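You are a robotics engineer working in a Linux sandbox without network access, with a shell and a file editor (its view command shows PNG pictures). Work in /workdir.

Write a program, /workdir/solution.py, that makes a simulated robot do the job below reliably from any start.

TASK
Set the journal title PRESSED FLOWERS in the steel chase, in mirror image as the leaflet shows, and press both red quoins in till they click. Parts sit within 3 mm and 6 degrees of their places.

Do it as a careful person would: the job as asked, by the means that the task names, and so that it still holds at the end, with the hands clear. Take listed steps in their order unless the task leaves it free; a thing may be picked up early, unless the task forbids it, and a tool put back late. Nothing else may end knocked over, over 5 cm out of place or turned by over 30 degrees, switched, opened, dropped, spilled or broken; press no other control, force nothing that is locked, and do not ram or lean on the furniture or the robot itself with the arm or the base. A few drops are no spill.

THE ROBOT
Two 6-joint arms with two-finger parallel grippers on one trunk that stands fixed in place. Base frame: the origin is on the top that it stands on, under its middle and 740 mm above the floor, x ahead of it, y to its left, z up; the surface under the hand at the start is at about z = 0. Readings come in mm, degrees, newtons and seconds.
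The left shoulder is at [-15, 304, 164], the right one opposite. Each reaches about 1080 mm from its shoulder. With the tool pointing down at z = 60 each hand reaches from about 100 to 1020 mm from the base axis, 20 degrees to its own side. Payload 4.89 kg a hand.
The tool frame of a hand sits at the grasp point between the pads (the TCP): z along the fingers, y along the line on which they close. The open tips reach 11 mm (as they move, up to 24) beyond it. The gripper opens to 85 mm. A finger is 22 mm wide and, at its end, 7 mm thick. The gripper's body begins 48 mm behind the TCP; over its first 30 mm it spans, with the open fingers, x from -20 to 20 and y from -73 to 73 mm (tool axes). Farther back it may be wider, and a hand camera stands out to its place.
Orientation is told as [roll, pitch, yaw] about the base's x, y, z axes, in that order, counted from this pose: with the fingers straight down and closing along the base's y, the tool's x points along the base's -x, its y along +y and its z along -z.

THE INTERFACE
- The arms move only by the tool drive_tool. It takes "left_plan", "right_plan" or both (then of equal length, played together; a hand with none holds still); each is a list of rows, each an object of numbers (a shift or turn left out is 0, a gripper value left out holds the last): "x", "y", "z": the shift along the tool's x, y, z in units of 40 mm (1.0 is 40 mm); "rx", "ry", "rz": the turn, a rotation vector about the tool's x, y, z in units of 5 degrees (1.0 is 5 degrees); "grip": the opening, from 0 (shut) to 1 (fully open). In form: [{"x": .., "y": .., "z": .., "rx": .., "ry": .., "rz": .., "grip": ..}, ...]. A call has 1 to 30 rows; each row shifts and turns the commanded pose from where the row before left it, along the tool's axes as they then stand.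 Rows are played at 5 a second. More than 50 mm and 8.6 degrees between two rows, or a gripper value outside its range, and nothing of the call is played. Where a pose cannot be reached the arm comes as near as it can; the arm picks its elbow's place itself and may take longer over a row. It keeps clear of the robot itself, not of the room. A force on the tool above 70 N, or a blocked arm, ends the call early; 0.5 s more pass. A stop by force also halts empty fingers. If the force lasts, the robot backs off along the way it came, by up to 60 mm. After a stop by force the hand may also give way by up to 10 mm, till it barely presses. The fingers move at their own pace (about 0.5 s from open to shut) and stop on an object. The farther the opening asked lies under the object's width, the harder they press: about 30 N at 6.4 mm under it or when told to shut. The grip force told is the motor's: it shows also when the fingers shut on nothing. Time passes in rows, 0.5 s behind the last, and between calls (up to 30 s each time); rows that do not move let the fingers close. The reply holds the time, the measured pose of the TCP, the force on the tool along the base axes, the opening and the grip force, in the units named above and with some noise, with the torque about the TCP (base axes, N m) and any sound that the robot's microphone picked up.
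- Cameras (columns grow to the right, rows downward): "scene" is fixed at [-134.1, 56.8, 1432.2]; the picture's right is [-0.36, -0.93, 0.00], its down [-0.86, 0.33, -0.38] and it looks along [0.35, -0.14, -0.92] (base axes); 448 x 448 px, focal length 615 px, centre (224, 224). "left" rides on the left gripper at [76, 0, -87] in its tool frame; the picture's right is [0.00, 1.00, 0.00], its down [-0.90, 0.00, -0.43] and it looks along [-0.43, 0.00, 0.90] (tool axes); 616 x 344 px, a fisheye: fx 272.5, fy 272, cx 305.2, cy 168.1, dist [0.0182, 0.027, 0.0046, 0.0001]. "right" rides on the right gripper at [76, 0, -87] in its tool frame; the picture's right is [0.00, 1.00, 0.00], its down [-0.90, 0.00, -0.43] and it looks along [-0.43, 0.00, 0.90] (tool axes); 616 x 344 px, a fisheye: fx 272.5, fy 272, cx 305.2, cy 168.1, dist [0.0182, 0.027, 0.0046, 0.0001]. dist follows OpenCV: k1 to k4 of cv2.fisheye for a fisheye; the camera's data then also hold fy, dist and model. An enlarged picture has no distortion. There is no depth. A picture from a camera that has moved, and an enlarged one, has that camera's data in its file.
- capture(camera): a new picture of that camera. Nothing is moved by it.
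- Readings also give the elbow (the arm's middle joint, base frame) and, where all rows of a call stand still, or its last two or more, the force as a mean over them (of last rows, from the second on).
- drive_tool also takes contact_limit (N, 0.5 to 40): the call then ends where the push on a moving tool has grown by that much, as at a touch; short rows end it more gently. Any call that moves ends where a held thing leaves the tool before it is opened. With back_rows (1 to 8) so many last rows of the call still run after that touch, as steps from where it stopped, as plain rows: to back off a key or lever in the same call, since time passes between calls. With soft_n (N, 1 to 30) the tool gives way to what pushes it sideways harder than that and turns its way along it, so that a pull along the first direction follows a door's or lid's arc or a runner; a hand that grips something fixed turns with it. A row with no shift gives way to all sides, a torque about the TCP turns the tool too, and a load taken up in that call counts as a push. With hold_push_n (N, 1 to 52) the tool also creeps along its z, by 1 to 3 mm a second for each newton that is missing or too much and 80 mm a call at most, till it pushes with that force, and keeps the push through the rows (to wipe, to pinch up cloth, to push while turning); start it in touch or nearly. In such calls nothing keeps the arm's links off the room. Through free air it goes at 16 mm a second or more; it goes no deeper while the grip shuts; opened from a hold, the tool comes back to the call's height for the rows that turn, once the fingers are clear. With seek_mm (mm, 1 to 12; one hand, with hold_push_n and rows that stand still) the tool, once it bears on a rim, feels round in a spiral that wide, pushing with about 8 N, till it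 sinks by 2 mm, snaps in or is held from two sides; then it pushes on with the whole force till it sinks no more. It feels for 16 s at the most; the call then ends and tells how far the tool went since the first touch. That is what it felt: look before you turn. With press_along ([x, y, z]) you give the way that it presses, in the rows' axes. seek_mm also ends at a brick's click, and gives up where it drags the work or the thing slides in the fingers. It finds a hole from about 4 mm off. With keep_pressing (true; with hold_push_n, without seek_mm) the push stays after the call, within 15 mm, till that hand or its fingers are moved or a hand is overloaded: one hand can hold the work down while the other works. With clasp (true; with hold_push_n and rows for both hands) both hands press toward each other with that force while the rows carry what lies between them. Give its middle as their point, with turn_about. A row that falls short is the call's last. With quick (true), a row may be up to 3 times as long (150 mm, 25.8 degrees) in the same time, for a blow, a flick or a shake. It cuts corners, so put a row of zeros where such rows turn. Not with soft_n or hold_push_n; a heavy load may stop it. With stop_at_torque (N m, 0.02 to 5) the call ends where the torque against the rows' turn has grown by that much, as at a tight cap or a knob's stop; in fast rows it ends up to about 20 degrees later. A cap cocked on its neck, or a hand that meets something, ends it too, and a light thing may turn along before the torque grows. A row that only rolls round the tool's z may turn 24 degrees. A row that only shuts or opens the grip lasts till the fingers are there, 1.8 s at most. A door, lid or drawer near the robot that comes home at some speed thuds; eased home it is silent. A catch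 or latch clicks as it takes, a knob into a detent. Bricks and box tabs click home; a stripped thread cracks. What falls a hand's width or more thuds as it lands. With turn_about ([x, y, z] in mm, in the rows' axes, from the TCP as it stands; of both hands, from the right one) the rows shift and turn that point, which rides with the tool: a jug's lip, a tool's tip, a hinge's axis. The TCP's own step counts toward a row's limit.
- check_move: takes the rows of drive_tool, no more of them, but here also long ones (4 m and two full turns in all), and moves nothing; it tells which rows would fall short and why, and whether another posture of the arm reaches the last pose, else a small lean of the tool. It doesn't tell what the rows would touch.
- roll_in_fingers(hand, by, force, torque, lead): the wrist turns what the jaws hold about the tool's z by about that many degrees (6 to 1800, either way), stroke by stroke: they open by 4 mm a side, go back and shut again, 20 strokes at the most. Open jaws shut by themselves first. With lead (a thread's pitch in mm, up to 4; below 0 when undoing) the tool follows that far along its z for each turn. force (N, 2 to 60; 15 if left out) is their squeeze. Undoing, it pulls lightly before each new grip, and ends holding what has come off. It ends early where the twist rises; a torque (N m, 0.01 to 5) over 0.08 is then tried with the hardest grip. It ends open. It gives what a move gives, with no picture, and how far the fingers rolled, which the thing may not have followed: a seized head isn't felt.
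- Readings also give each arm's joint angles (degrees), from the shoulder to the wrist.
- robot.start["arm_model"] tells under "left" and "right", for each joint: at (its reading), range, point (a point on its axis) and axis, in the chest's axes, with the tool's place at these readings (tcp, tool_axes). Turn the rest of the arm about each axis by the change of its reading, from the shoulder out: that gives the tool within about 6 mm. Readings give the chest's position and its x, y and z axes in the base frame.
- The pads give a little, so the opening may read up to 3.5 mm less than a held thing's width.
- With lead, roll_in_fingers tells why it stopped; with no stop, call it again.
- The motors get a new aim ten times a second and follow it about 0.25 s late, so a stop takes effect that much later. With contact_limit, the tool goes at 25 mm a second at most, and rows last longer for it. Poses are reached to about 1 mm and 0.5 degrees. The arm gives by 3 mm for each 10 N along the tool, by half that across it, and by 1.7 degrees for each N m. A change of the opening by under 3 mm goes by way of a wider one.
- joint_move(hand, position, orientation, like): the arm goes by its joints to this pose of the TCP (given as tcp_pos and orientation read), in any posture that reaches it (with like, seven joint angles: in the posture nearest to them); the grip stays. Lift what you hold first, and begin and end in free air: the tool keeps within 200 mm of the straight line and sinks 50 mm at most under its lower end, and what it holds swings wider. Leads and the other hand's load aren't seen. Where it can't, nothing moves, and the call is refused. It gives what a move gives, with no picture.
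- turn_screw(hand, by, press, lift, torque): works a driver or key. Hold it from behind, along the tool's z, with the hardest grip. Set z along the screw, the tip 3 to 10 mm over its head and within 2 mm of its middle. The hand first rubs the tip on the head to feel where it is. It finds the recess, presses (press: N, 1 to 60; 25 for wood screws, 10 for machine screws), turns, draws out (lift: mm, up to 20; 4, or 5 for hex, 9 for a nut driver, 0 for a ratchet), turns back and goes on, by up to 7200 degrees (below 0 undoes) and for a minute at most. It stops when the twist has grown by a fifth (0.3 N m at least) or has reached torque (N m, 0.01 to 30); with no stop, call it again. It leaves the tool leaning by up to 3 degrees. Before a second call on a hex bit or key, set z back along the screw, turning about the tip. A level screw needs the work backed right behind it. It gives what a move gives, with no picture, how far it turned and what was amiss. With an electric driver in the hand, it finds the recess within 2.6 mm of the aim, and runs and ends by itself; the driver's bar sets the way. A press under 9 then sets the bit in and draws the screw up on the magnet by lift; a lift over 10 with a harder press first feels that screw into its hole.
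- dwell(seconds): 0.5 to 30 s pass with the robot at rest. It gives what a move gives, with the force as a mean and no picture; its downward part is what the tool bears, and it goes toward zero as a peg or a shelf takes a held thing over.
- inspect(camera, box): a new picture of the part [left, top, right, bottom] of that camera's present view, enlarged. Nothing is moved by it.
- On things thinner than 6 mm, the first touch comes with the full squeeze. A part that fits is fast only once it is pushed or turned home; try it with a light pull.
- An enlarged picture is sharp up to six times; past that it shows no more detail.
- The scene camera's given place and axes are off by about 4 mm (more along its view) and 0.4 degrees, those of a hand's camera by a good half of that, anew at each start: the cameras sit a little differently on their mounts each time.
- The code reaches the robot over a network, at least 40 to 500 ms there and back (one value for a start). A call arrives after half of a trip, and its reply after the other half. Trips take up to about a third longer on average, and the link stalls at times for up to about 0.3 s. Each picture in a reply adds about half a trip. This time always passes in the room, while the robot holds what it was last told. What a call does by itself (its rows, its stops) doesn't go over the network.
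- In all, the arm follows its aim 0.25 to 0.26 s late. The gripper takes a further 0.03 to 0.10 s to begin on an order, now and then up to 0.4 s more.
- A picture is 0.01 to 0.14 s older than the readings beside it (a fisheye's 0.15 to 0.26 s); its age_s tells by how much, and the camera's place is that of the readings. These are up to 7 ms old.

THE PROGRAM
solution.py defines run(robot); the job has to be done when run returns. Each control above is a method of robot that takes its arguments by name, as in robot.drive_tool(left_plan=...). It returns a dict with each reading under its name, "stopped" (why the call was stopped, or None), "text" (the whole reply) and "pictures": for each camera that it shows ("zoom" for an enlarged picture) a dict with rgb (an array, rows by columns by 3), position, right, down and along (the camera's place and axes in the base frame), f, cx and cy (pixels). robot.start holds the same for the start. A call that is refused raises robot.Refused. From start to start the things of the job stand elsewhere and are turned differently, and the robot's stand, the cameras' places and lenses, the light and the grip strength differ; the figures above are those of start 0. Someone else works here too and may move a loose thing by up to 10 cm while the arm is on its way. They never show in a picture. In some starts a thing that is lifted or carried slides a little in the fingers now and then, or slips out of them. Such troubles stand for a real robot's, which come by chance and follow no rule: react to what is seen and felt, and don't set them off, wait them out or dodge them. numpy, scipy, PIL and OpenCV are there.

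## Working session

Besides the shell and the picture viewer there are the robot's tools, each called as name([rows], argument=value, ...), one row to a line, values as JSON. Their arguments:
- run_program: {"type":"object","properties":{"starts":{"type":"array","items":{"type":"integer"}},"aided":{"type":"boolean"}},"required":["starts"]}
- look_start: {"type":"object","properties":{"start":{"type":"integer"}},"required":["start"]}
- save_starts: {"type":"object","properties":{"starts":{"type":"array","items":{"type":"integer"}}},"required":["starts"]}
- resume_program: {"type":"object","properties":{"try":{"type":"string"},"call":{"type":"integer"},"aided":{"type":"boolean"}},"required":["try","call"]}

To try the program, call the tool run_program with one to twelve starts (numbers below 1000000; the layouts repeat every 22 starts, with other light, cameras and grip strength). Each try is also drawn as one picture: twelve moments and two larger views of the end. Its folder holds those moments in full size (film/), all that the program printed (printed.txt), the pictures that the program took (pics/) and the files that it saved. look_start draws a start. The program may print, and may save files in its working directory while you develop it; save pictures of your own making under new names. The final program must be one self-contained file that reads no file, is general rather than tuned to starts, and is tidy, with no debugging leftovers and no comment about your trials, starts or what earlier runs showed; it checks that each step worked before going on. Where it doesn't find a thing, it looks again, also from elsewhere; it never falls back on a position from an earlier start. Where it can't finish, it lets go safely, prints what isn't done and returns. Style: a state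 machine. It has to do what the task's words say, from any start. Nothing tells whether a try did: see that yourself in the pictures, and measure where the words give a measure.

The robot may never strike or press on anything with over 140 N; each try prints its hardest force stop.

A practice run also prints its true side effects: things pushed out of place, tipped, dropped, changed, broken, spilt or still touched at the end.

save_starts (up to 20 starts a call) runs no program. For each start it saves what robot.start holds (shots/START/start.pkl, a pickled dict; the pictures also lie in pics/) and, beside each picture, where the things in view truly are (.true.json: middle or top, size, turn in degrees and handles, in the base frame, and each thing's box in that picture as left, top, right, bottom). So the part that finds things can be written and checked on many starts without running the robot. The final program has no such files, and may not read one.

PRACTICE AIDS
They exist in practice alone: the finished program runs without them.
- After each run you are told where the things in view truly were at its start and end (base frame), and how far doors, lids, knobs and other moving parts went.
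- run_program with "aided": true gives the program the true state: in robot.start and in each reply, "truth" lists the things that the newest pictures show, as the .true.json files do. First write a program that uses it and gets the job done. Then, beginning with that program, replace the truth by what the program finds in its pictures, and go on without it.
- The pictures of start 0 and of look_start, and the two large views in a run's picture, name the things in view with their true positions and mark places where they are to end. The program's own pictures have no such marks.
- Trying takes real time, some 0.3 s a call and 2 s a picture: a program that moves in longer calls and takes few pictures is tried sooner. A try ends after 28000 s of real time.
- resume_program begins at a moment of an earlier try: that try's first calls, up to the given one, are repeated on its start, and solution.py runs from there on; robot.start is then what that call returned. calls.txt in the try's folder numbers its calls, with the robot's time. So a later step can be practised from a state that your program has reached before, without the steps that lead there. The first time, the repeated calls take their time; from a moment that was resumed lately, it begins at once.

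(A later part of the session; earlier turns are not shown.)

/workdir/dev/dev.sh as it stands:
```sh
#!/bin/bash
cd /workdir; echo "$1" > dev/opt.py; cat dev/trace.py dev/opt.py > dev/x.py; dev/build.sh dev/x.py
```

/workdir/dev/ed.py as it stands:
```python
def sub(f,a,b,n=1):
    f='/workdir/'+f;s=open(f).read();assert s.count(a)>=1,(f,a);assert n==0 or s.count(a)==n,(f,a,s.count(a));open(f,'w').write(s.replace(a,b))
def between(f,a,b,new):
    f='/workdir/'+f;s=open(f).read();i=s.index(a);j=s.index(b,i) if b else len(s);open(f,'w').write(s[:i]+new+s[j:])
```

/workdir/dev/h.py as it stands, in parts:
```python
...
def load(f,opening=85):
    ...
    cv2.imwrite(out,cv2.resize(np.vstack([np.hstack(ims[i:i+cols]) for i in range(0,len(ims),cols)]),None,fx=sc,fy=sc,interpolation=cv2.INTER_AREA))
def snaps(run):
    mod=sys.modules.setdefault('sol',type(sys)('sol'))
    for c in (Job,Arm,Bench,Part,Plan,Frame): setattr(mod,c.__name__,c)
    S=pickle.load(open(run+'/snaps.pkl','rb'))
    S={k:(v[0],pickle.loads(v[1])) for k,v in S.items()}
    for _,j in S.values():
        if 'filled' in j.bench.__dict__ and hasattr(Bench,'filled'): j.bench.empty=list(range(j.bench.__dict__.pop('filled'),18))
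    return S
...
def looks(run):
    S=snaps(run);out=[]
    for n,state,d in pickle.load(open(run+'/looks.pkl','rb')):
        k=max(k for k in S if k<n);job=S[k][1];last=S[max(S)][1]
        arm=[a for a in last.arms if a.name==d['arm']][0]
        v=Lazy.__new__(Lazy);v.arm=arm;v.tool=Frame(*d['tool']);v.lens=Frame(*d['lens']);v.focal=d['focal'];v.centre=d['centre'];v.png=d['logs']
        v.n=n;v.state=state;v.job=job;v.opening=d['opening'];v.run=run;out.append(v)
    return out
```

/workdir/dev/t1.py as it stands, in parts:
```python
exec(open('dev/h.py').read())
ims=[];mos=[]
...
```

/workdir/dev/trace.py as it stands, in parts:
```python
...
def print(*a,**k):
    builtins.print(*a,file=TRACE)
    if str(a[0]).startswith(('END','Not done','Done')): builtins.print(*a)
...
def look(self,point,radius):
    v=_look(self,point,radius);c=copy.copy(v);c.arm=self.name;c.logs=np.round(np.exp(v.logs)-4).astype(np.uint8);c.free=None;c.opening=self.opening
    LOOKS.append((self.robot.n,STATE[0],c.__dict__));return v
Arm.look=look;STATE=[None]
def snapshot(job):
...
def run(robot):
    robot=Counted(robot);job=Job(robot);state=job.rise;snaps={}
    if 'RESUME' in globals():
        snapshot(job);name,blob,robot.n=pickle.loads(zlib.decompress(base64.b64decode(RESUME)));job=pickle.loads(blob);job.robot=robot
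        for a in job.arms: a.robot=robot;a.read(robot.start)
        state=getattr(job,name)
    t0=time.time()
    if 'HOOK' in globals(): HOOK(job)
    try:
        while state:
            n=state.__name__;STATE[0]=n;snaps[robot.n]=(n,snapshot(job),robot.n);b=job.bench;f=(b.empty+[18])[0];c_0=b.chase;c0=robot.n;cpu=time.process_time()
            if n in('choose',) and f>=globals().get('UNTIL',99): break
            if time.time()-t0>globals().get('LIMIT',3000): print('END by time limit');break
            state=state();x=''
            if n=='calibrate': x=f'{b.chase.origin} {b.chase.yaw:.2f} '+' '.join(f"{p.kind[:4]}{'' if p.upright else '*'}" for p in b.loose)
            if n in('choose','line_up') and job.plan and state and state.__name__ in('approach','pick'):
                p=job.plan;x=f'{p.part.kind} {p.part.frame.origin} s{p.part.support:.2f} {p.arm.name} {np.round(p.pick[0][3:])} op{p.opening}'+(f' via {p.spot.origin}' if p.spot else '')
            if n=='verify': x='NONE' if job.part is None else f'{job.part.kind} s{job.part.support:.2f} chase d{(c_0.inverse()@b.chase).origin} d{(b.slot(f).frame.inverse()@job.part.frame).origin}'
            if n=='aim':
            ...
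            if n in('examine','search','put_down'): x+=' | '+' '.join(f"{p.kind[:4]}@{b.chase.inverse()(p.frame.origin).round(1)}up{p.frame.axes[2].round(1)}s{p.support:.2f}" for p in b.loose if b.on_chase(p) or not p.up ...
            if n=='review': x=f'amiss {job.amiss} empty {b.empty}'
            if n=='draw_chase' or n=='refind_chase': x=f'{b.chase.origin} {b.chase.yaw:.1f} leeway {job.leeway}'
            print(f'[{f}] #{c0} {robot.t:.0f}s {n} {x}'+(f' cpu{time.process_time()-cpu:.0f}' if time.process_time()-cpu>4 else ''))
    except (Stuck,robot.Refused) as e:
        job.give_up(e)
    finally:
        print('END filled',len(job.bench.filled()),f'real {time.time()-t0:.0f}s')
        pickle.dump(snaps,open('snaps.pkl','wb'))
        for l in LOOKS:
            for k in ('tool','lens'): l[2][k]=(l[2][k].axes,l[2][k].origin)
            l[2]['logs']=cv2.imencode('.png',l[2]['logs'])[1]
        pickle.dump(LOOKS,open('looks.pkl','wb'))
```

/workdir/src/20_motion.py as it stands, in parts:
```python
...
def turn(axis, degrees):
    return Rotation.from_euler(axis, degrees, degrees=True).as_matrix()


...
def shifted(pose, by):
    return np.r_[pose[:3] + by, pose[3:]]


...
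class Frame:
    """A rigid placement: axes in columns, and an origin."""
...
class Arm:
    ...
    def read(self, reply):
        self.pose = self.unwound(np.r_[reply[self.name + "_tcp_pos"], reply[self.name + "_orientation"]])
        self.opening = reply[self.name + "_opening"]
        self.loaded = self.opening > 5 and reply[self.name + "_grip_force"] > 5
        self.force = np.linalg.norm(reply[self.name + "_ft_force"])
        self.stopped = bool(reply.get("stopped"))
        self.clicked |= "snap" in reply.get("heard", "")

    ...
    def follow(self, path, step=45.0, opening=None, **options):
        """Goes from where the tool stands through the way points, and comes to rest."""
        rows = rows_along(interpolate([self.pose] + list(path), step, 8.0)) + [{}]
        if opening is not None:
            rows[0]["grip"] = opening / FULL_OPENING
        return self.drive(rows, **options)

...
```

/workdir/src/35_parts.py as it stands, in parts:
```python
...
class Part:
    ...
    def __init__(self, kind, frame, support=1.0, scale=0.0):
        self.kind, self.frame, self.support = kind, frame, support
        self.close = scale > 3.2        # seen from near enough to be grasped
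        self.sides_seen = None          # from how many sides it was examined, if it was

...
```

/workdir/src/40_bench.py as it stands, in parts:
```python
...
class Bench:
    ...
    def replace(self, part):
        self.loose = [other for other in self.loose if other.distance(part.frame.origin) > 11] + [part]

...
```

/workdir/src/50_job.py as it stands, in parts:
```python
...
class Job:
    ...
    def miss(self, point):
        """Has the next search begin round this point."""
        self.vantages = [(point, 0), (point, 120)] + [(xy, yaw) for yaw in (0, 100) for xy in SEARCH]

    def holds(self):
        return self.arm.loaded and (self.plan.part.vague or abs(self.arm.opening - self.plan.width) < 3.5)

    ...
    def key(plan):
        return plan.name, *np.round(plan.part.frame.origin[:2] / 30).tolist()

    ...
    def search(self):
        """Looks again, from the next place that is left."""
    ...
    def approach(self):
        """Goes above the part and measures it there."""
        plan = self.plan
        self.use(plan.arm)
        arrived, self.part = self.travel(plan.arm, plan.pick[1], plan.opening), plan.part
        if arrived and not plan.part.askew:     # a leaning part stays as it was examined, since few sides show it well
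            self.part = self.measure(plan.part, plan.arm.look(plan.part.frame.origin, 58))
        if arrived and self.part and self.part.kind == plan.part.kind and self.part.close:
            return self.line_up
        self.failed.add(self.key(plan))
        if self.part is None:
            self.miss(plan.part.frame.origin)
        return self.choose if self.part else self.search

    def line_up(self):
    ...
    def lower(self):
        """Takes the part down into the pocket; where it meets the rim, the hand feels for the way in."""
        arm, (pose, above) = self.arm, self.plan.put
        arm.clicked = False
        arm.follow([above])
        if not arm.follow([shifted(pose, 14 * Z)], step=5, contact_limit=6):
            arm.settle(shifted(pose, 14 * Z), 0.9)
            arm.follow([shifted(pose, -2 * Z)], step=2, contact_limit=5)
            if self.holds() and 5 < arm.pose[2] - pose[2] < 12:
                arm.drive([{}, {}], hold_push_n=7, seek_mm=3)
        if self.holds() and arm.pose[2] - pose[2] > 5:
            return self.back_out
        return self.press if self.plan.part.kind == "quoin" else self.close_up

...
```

```bash
cd /workdir; cat > dev/lo.py <<'E'
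# lowering statistics
import sys,re,numpy as np
rows=[]
for r in sys.argv[1:]:
    cur=None
    for l in open(r+'/trace.txt'):
        l=re.sub(r'\s+',' ',l).replace('[ ','[').replace(' ]',']')
        if ' held ' in l: held=l.strip()
        if re.search(r's aim ',l): cur=dict(r=r[5:],aim=l.split('aim')[1],held=held,ev=[],n=l.split()[0:2])
        elif cur is not None:
            if 'went since' in l: cur['seek']=re.search(r'touch: (\[.*?\])',l)[1];cur['F']=re.search(r'F (\[.*?\])',l)[1]
            if ' lower ' in l: cur['lower']=re.search(r'off (\[.*?\])',l)[1]
            if ' close_up ' in l: cur['close']=l.split('close_up')[1]
            if ' verify ' in l: cur['ver']=l.split('verify')[1];rows.append(cur);cur=None
print(len(rows),'sets',sum('seek' in c for c in rows),'seeks')
for c in rows:
    m=re.findall(r'd\[(.*?)\]',c['ver']);short=float(m[1].split()[0]) if len(m)>1 else 0
    if 'seek' in c or short<-2: print(c['r'],*c['n'],c['held'][5:],'|',c.get('seek'),'low',c.get('lower'),c.get('close','')[:60],c['ver'])
E
python3 dev/lo.py runs/026_* runs/027_* | cut -c1-260
```

```text
359 sets 49 seeks
026_start28 [8] #263 s0.97 d[0.62 -0.32 -0.96] rot[-0. -0.17 -0.32] | [2.7, 1.1, 0.0] low [-1.31 2.77 0.68]  off [2.72 3.51 1.18] F[-2.99 -5.43 5.7]   F s0.94 chase d[-0.27 1.98 0.] d[-0.86 0.26 0.] 
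026_start28 [9] #285 s0.98 d[1.74 0.49 -1.19] rot[-0. -0.83 -0.2] | [3.1, 0.7, -0.1] low [-1.72 2.52 0.93]  off [2.43 2.51 1.13] F[-2.99 -5.79 4.1]   L s0.92 chase d[1.02 1.28 0.] d[-1. 0.27 0.] 
026_start30 [0] #75 s0.99 d[0.59 -0.22 -0.6] rot[0. 0.06 0.12] | [-2.7, 2.8, 0.0] low [-3.13 -2.28 0.2]  off [-3.13 -2.18 0.3] F[-0.68 0.34 1.6]   P s0.97 chase d[2.94 -0.9 0.] d[-8.85 -0.24 0.] 
026_start30 [12] #418 s0.98 d[0.65 -0.17 -0.9] rot[-0. -0.52 -0.28] | [-3.5, -3.5, 0.2] low [3.41 -3.74 0.85]  off [3.12 -3.33 1.55] F[-0.41 -0.39 -0.4]   E s0.93 chase d[0.47 -3.29 0.] d[-0.51 0.15 0.] 
026_start30 [14] #599 s0.97 d[-0.04 0.09 -0.25] rot[0. -0.46 -0.11] | [2.4, 0.1, 0.0] low [-0.1 2.67 0.29]  off [2.93 3.47 0.39] F[-3.98 -7.97 7.1]   S s0.94 chase d[0.91 2.1 0.] d[-0.72 0.28 0.] 
026_start34 [15] #464 s0.90 d[-0.73 -0.29 -0.03] rot[0. 0. -0.44] | [-3.5, -1.8, -1.4] low [-3.71 -2.04 -1.67]  off [1. -2.1 -1.57] F[-1.79 1.17 8.1]   narrow spacer s0.94 chase d[-0.93 -0.92 0.] d[-1.7 -0.31 0.] 
026_start38 [6] #213 s0.91 d[0.01 -0.47 -0.41] rot[-0.01 -1.07 -0.24] | [-2.9, 0.7, -0.1] low [2.05 2.2 0.18]  off [2.89 1.84 0.28] F[-2.53 -0.76 4.2]   D s0.98 chase d[-1.46 1.34 0.] d[-0.4 0.2 0.] 
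026_start40 [10] #344 s0.96 d[0.54 -0.21 -0.9] rot[-0. -0.23 -0.08] | [-0.2, -0.2, -7.0] low [0.01 -0.1 1.02]  off [3.22 -0.84 2.02] F[-0.01 0.5 -0.3]   O s0.93 chase d[0.29 -0.03 0.] d[-0.5 -0.7 0.] 
026_start40 [11] #366 s0.98 d[0.94 -0.09 -0.85] rot[0. 0.44 0.27] | [-0.1, 0.1, -7.2] low [0.38 -0.11 0.63]  off [2.77 0.13 1.53] F[0.23 -1.5 0.1]   W s0.97 chase d[-0.29 -0.03 0.] d[-0.73 0.18 0.] 
026_start42 [3] #133 s0.92 d[-0.02 -0.07 -0.35] rot[-0.01 -0.55 -0.27] | [-0.6, -0.1, -7.2] low [-0.58 0.54 0.39]  off [3.05 0.52 0.99] F[0.28 0.14 0.1]   S s0.97 chase d[-0.24 0.87 0.] d[0.1 -0.03 0.] 
026_start42 [9] #269 s0.98 d[0.45 -0.62 -0.8] rot[0. -0.66 0.15] | [-0.3, -0.8, -7.2] low [-0.48 -0.13 0.98]  off [2.71 -0.48 1.68] F[0.3 0.04 1.1]   L s0.94 chase d[-0.63 -0.17 0.] d[-0.01 -0.35 0.] 
026_start66 [7] #289 s0.80 d[-0.17 0.07 -0.49] rot[-0. -0. 0.36] | [-0.1, -0.2, -6.9] low [0.46 -0.7 0.49]  off [1.97 -0.63 1.09] F[0.56 -0.31 0.3]   wide spacer s0.90 chase d[0.03 -0.04 0.] d[-0.93 -0.3 0.] 
026_start66 [12] #400 s0.98 d[-0.96 -0.68 -1.11] rot[0. -0.43 -0.2] | [-0.9, -0.1, -7.3] low [-0.63 -0.09 0.94]  off [3.14 -0.14 1.44] F[0.54 0.4 0.7]   E s0.93 chase d[0.15 0.05 0.] d[-0.31 -0.27 0.] 
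026_start69 [6] #209 s0.99 d[-0.16 0.57 -0.23] rot[-0. -0.38 0.12] | [-0.2, 0.5, -7.1] low [-0.31 0.59 0.2]  off [2.99 -0.12 0.8] F[0.2 0.3 -1.3]   D s0.98 chase d[0.12 -0.28 0.] d[0.02 -0.09 0.] 
026_start69 [7] #238 s0.80 d[1.27 -0.1 -1.59] rot[0. 0. 0.71] | [1.5, -2.9, 0.0] low [2.68 1.31 1.49]  off [3.68 1.51 1.79] F[-0.1 0. 2.9]   wide spacer s0.97 chase d[-0.41 1.01 0.] d[0.1 0.23 0.] 
026_start69 [15] #504 s0.82 d[1.1 0.42 -1.73] rot[-0. 0. -0.08] | [-0.4, -0.1, -7.1] low [-0.66 -0.11 1.53]  off [3.44 -0.2 2.13] F[0.2 -0.1 -0.4]   narrow spacer s0.93 chase d[-0.06 -0. 0.] d[-0.26 0.18 0.] 
026_start70 [1] #113 s0.98 d[0.01 -0.64 -0.26] rot[-0. -0.4 0.33] | [-0.4, 0.7, -0.1] low [-0.7 -0.55 -0.07]  off [3.1 0.25 -0.07] F[-4.2 -6. 6.4]   R s0.97 chase d[2.84 0.47 0.] d[-2.99 0.47 0.] 
026_start70 [3] #171 s0.97 d[0.12 -1.06 -0.5] rot[-0. -0.32 -0.27] | [0.1, 0.0, -6.6] low [0.02 0.37 0.27]  off [2.52 0.09 0.67] F[0. -0.5 -0.3]   S s0.96 chase d[-0.09 -0.06 0.] d[-0.28 0.15 0.] 
026_start70 [12] #394 s0.97 d[-0.76 1.36 -1.07] rot[-0. -0.3 0.03] | [-0.6, 0.1, -7.2] low [-0.66 -0.1 0.99]  off [3.44 -0.16 1.59] F[-0.51 0.79 0.4]   E s0.96 chase d[0.25 -0.01 0.] d[-0.06 0.03 0.] 
026_start70 [13] #456 s0.99 d[-0.47 -0.8 -0.23] rot[0. -0.35 -0.18] | [-3.2, 2.2, 0.0] low [-2.25 -3.17 0.1]  off [3.06 -3.52 0.2] F[-0.7 0.39 3.1]   R s0.98 chase d[-0.48 -2.62 0.] d[0.57 -0.34 0.] 
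026_start71 [5] #182 s0.98 d[-1.04 0.11 -0.75] rot[0. -0.41 -0.07] | None low [-0.14 -0.14 0.51]  off [0.53 -0.37 0.81] F[0.14 0.18 -0.2]   E s0.91 chase d[0.05 -0.39 0.] d[-2.11 -0.13 0.] 
026_start71 [8] #252 s0.97 d[-0.03 0.25 -1.1] rot[-0. -0.61 -1.22] | [1.8, -3.1, -0.1] low [-3.16 -1.46 0.73]  off [-1.06 -1.68 0.93] F[0.02 0.61 3.6]   F s0.93 chase d[1.22 -1.2 0.] d[-4.35 0.43 0.] 
027_start73 [4] #250 s0.97 d[0.5 0.72 -0.94] rot[0. -0.18 0.22] | [0.2, 0.0, -6.8] low [-0.38 0.44 1.06]  off [3.12 0.54 1.56] F[-0.9 0.5 -0.3]   S s0.95 chase d[-0.05 -0.06 0.] d[-0.31 0.22 0.] 
027_start73 [6] #295 s0.93 d[-0.06 0.6 0.03] rot[-0. -0.84 -0.18] | [-1.9, 2.4, -0.2] low [-1.46 -1.76 -0.47]  off [-1.66 -2.46 -0.17] F[-0.1 1.3 0.5]   D s0.99 chase d[-0.43 -1.31 0.] d[-4.38 -0.42 0.] 
027_start75 [12] #425 s0.99 d[-0.71 -1.14 -0.47] rot[0. -0.23 -1.86] | [-0.1, -1.0, 0.0] low [-0.39 0.62 0.35]  off [2.71 0.79 0.85] F[-1.28 2.21 0.3]   E s0.98 chase d[-1.09 0.88 0.] d[0.35 -0.2 0.] 
027_start76 [2] #168 s0.98 d[0.43 -1.21 -0.59] rot[0. -0.15 -0.53] | [0.2, 3.1, 0.1] low [-2.95 0.13 0.78]  off [1.95 0.11 2.18] F[-3.42 0.94 -0.3]   E s0.97 chase d[-1.7 0.1 0.] d[0.29 0.14 0.] 
027_start76 [4] #324 s0.97 d[-1.06 0.68 -0.84] rot[0. -0.07 0.09] | [-1.2, -3.7, 0.1] low [3.56 -0.99 0.75]  off [3.26 -0.99 1.15] F[0.54 -1.99 -0.2]   S s0.96 chase d[1.15 -1.51 0.] d[-1.62 0.35 0.] 
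027_start77 [6] #220 s0.99 d[0.6 0.69 -0.3] rot[-0. -0.42 -0.38] | [-1.2, 1.2, -7.3] low [0.45 -0.77 0.43]  off [2.75 -0.77 0.33] F[0.2 0.2 0.1]   D s0.98 chase d[-0.18 0.06 0.] d[-0.51 -0.43 0.] 
027_start77 [7] #392 s0.77 d[0.25 1.44 2.54] rot[-0. -0. -0.2] | [0.8, 3.3, -0.1] low [-3.3 0.67 0.76]  off [-2.8 1.07 1.06] F[-0.1 0. 0.8]   wide spacer s0.94 chase d[-1.3 -0.17 0.] d[-4.3 0.35 0.] 
027_start77 [9] #459 s0.99 d[0.87 0.26 -0.52] rot[-0. -0.25 -0.05] | [-3.3, 3.3, 0.0] low [-2.09 -2.74 0.8]  off [1.21 -2.62 0.6] F[-2.11 2.09 5.5]   L s0.97 chase d[-1.46 -1.39 0.] d[0.1 -0.22 0.] 
027_start77 [11] #526 s0.97 d[0.37 0.78 -1.11] rot[0. 0.32 0.24] | [-2.5, -3.1, 0.3] low [3.5 -2.26 1.01]  off [3.49 -2.16 1.31] F[-1.41 -3.84 -0.6]   W s0.98 chase d[0.9 -1.87 0.] d[0.03 0.45 0.] 
027_start79 [2] #115 s0.98 d[0.61 0.39 2.37] rot[0. 0.33 0.05] | [-2.8, -0.6, -0.2] low [0.29 2.53 0.56]  off [2.4 2.49 0.66] F[-1.6 1.89 4.3]   E s0.95 chase d[0.64 2.79 0.] d[-0.81 -0.4 0.] 
027_start79 [6] #340 s0.99 d[-0.83 -0.25 -0.15] rot[0. -0.12 -0.06] | [-2.5, -2.6, 0.1] low [-2.42 2.52 0.26]  off [2.19 2.37 0.76] F[-0.22 4.86 0.2]   D s0.99 chase d[0.65 2.18 0.] d[-1.15 -0.32 0.] 
027_start80 [3] #235 s0.98 d[0.28 0.29 -0.5] rot[0. -0.12 0.04] | [-5.9, 5.3, -0.1] low [-5.78 -5.19 0.51]  off [-3.88 -5.23 0.51] F[-0.05 -2.3 3.7]   S s0.95 chase d[-0.65 -5.96 0.] d[-6.84 0.53 0.] 
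027_start80 [8] #530 s0.97 d[-0.47 0.79 -0.96] rot[-0. -0.04 0.17] | [-0.6, 2.9, 0.0] low [-2.6 -0.07 0.56]  off [-2.1 0.42 0.66] F[-0.71 -1.6 3.6]   F s0.95 chase d[1.41 0.43 0.] d[-6.91 0.4 0.] 
027_start81 [0] #67 s0.96 d[-0.02 -0.73 -0.4] rot[-0. 0.2 0.04] | [-0.3, 0.6, -6.9] low [-0.59 -0.05 0.22]  off [4.06 -0.29 0.42] F[-0.37 -0.33 -0.5]   P s0.96 chase d[0.24 -0.02 0.] d[0.8 -0.33 0.] 
027_start81 [3] #137 s0.97 d[0.11 -1.2 -0.51] rot[-0. -0.02 0.8] | [-1.8, -3.6, 0.1] low [3. -2.15 0.61]  off [3.45 -1.94 0.91] F[-0.41 -2.47 -0.4]   S s0.96 chase d[0.97 -1.69 0.] d[-0.57 0.34 0.] 
027_start81 [4] #175 s0.97 d[-0.7 -0.19 -0.88] rot[-0. -0.03 -0.27] | [-1.5, -2.5, 0.3] low [2.11 -2.06 0.99]  off [2.66 -1.86 1.19] F[-1.03 -2.25 0.2]   S s0.98 chase d[-0.81 -1.65 0.] d[-0.57 0.11 0.] 
027_start81 [6] #481 s0.96 d[-0.32 -0.51 0.05] rot[0. -0.21 -0.1] | [-3.3, 2.7, -0.1] low [-2.07 -2.26 -0.34]  off [1.01 -2.11 -0.34] F[-0.69 0.12 0.9]   D s0.99 chase d[-2.21 -2.09 0.] d[-0.18 -0.43 0.] 
027_start83 [12] #497 s0.98 d[0.06 1. -0.89] rot[0. -0.48 0.05] | [-3.9, -1.7, 0.0] low [-1.53 3.44 0.95]  off [-1.32 3.25 0.65] F[-0.06 1.3 4.]   E s0.94 chase d[-1.22 3.59 0.] d[-2.76 -0.37 0.] 
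027_start85 [12] #395 s0.98 d[1.62 0.41 -0.8] rot[0. -0.02 0.34] | [-1.5, 2.3, -0.1] low [-2.3 -1.22 0.61]  off [2.8 -1.4 0.61] F[-2.51 2.49 6.2]   E s0.97 chase d[1.58 -1.05 0.] d[-1.63 -0.24 0.] 
027_start87 [0] #71 s0.98 d[1.58 -0.1 -0.87] rot[0. -0.05 0.1] | [1.6, -0.6, 0.0] low [0.9 -2.02 0.47]  off [0.72 -1.94 0.57] F[-1. 0.97 4.4]   P s0.94 chase d[0.18 -0.88 0.] d[-3.16 -0.38 0.] 
027_start87 [5] #307 s0.98 d[0.5 -0.48 -1.04] rot[-0. -0.32 -0.12] | [-0.2, 0.1, -7.2] low [0.22 -0.31 0.97]  off [3.06 -0.51 1.27] F[-0.3 1.64 0.2]   E s0.94 chase d[0.4 0.17 0.] d[-0.42 -0.51 0.] 
027_start87 [6] #352 s0.99 d[-0.68 0.01 -0.26] rot[0. -0.3 0.07] | [2.4, 1.4, 0.1] low [2.67 0.34 0.43]  off [3.43 0.35 1.33] F[-0.63 -2.33 -0.5]   D s0.99 chase d[0.64 -0.05 0.] d[-0.47 0.49 0.] 
027_start88 [3] #175 s0.96 d[0.04 1.61 -0.91] rot[0. -0.02 0.22] | [-2.0, -0.5, -0.8] low [-1.61 1.57 -0.19]  off [2.85 1.64 -0.39] F[-1.83 -2.35 5.1]   S s0.96 chase d[1.75 1.12 0.] d[-2.11 0.35 0.] 
027_start88 [4] #215 s0.97 d[-0.83 -0.11 -1.09] rot[0. -0.07 0.43] | [-0.6, -0.1, -7.5] low [-0.48 0.01 0.98]  off [3.3 -0.13 1.58] F[-0.44 -0.38 -0.1]   S s0.96 chase d[-0.07 0.09 0.] d[0.54 -0.09 0.] 
027_start88 [5] #239 s0.98 d[0.45 -0.85 -1.26] rot[-0. -0.14 0.17] | [-4.1, -2.6, 0.0] low [-3.85 3.75 1.15]  off [3.01 3.45 1.95] F[-2.88 0.2 0.9]   E s0.95 chase d[-1.07 3.26 0.] d[0.16 -0.17 0.] 
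027_start88 [7] #325 s0.76 d[0.93 0.12 -1.15] rot[0. 0. -0.45] | [0.0, 0.1, -7.1] low [0.51 0.03 1.05]  off [2.94 0.07 1.75] F[-0.48 0.42 -0.1]   wide spacer s0.64 chase d[-0.12 0.12 0.] d[0.67 0.07 0.] 
027_start90 [1] #133 s0.98 d[1. 0.62 0.51] rot[-0. -0.41 0.01] | [0.5, 0.1, -6.5] low [0.06 -0.99 0.27]  off [2.96 -0.94 1.17] F[0.31 0.59 -0.4]   R s0.98 chase d[0.13 0.07 0.] d[0.08 -0.54 0.] 
027_start90 [6] #258 s0.99 d[0.64 -0.9 0.25] rot[-0. -0.75 -0.46] | [-1.4, 3.4, 0.0] low [3.83 0.81 -0.19]  off [3.23 0.72 -0.29] F[0.51 0.69 3.3]   D s0.99 chase d[1.56 0.74 0.] d[-1.36 -0.29 0.] 
```

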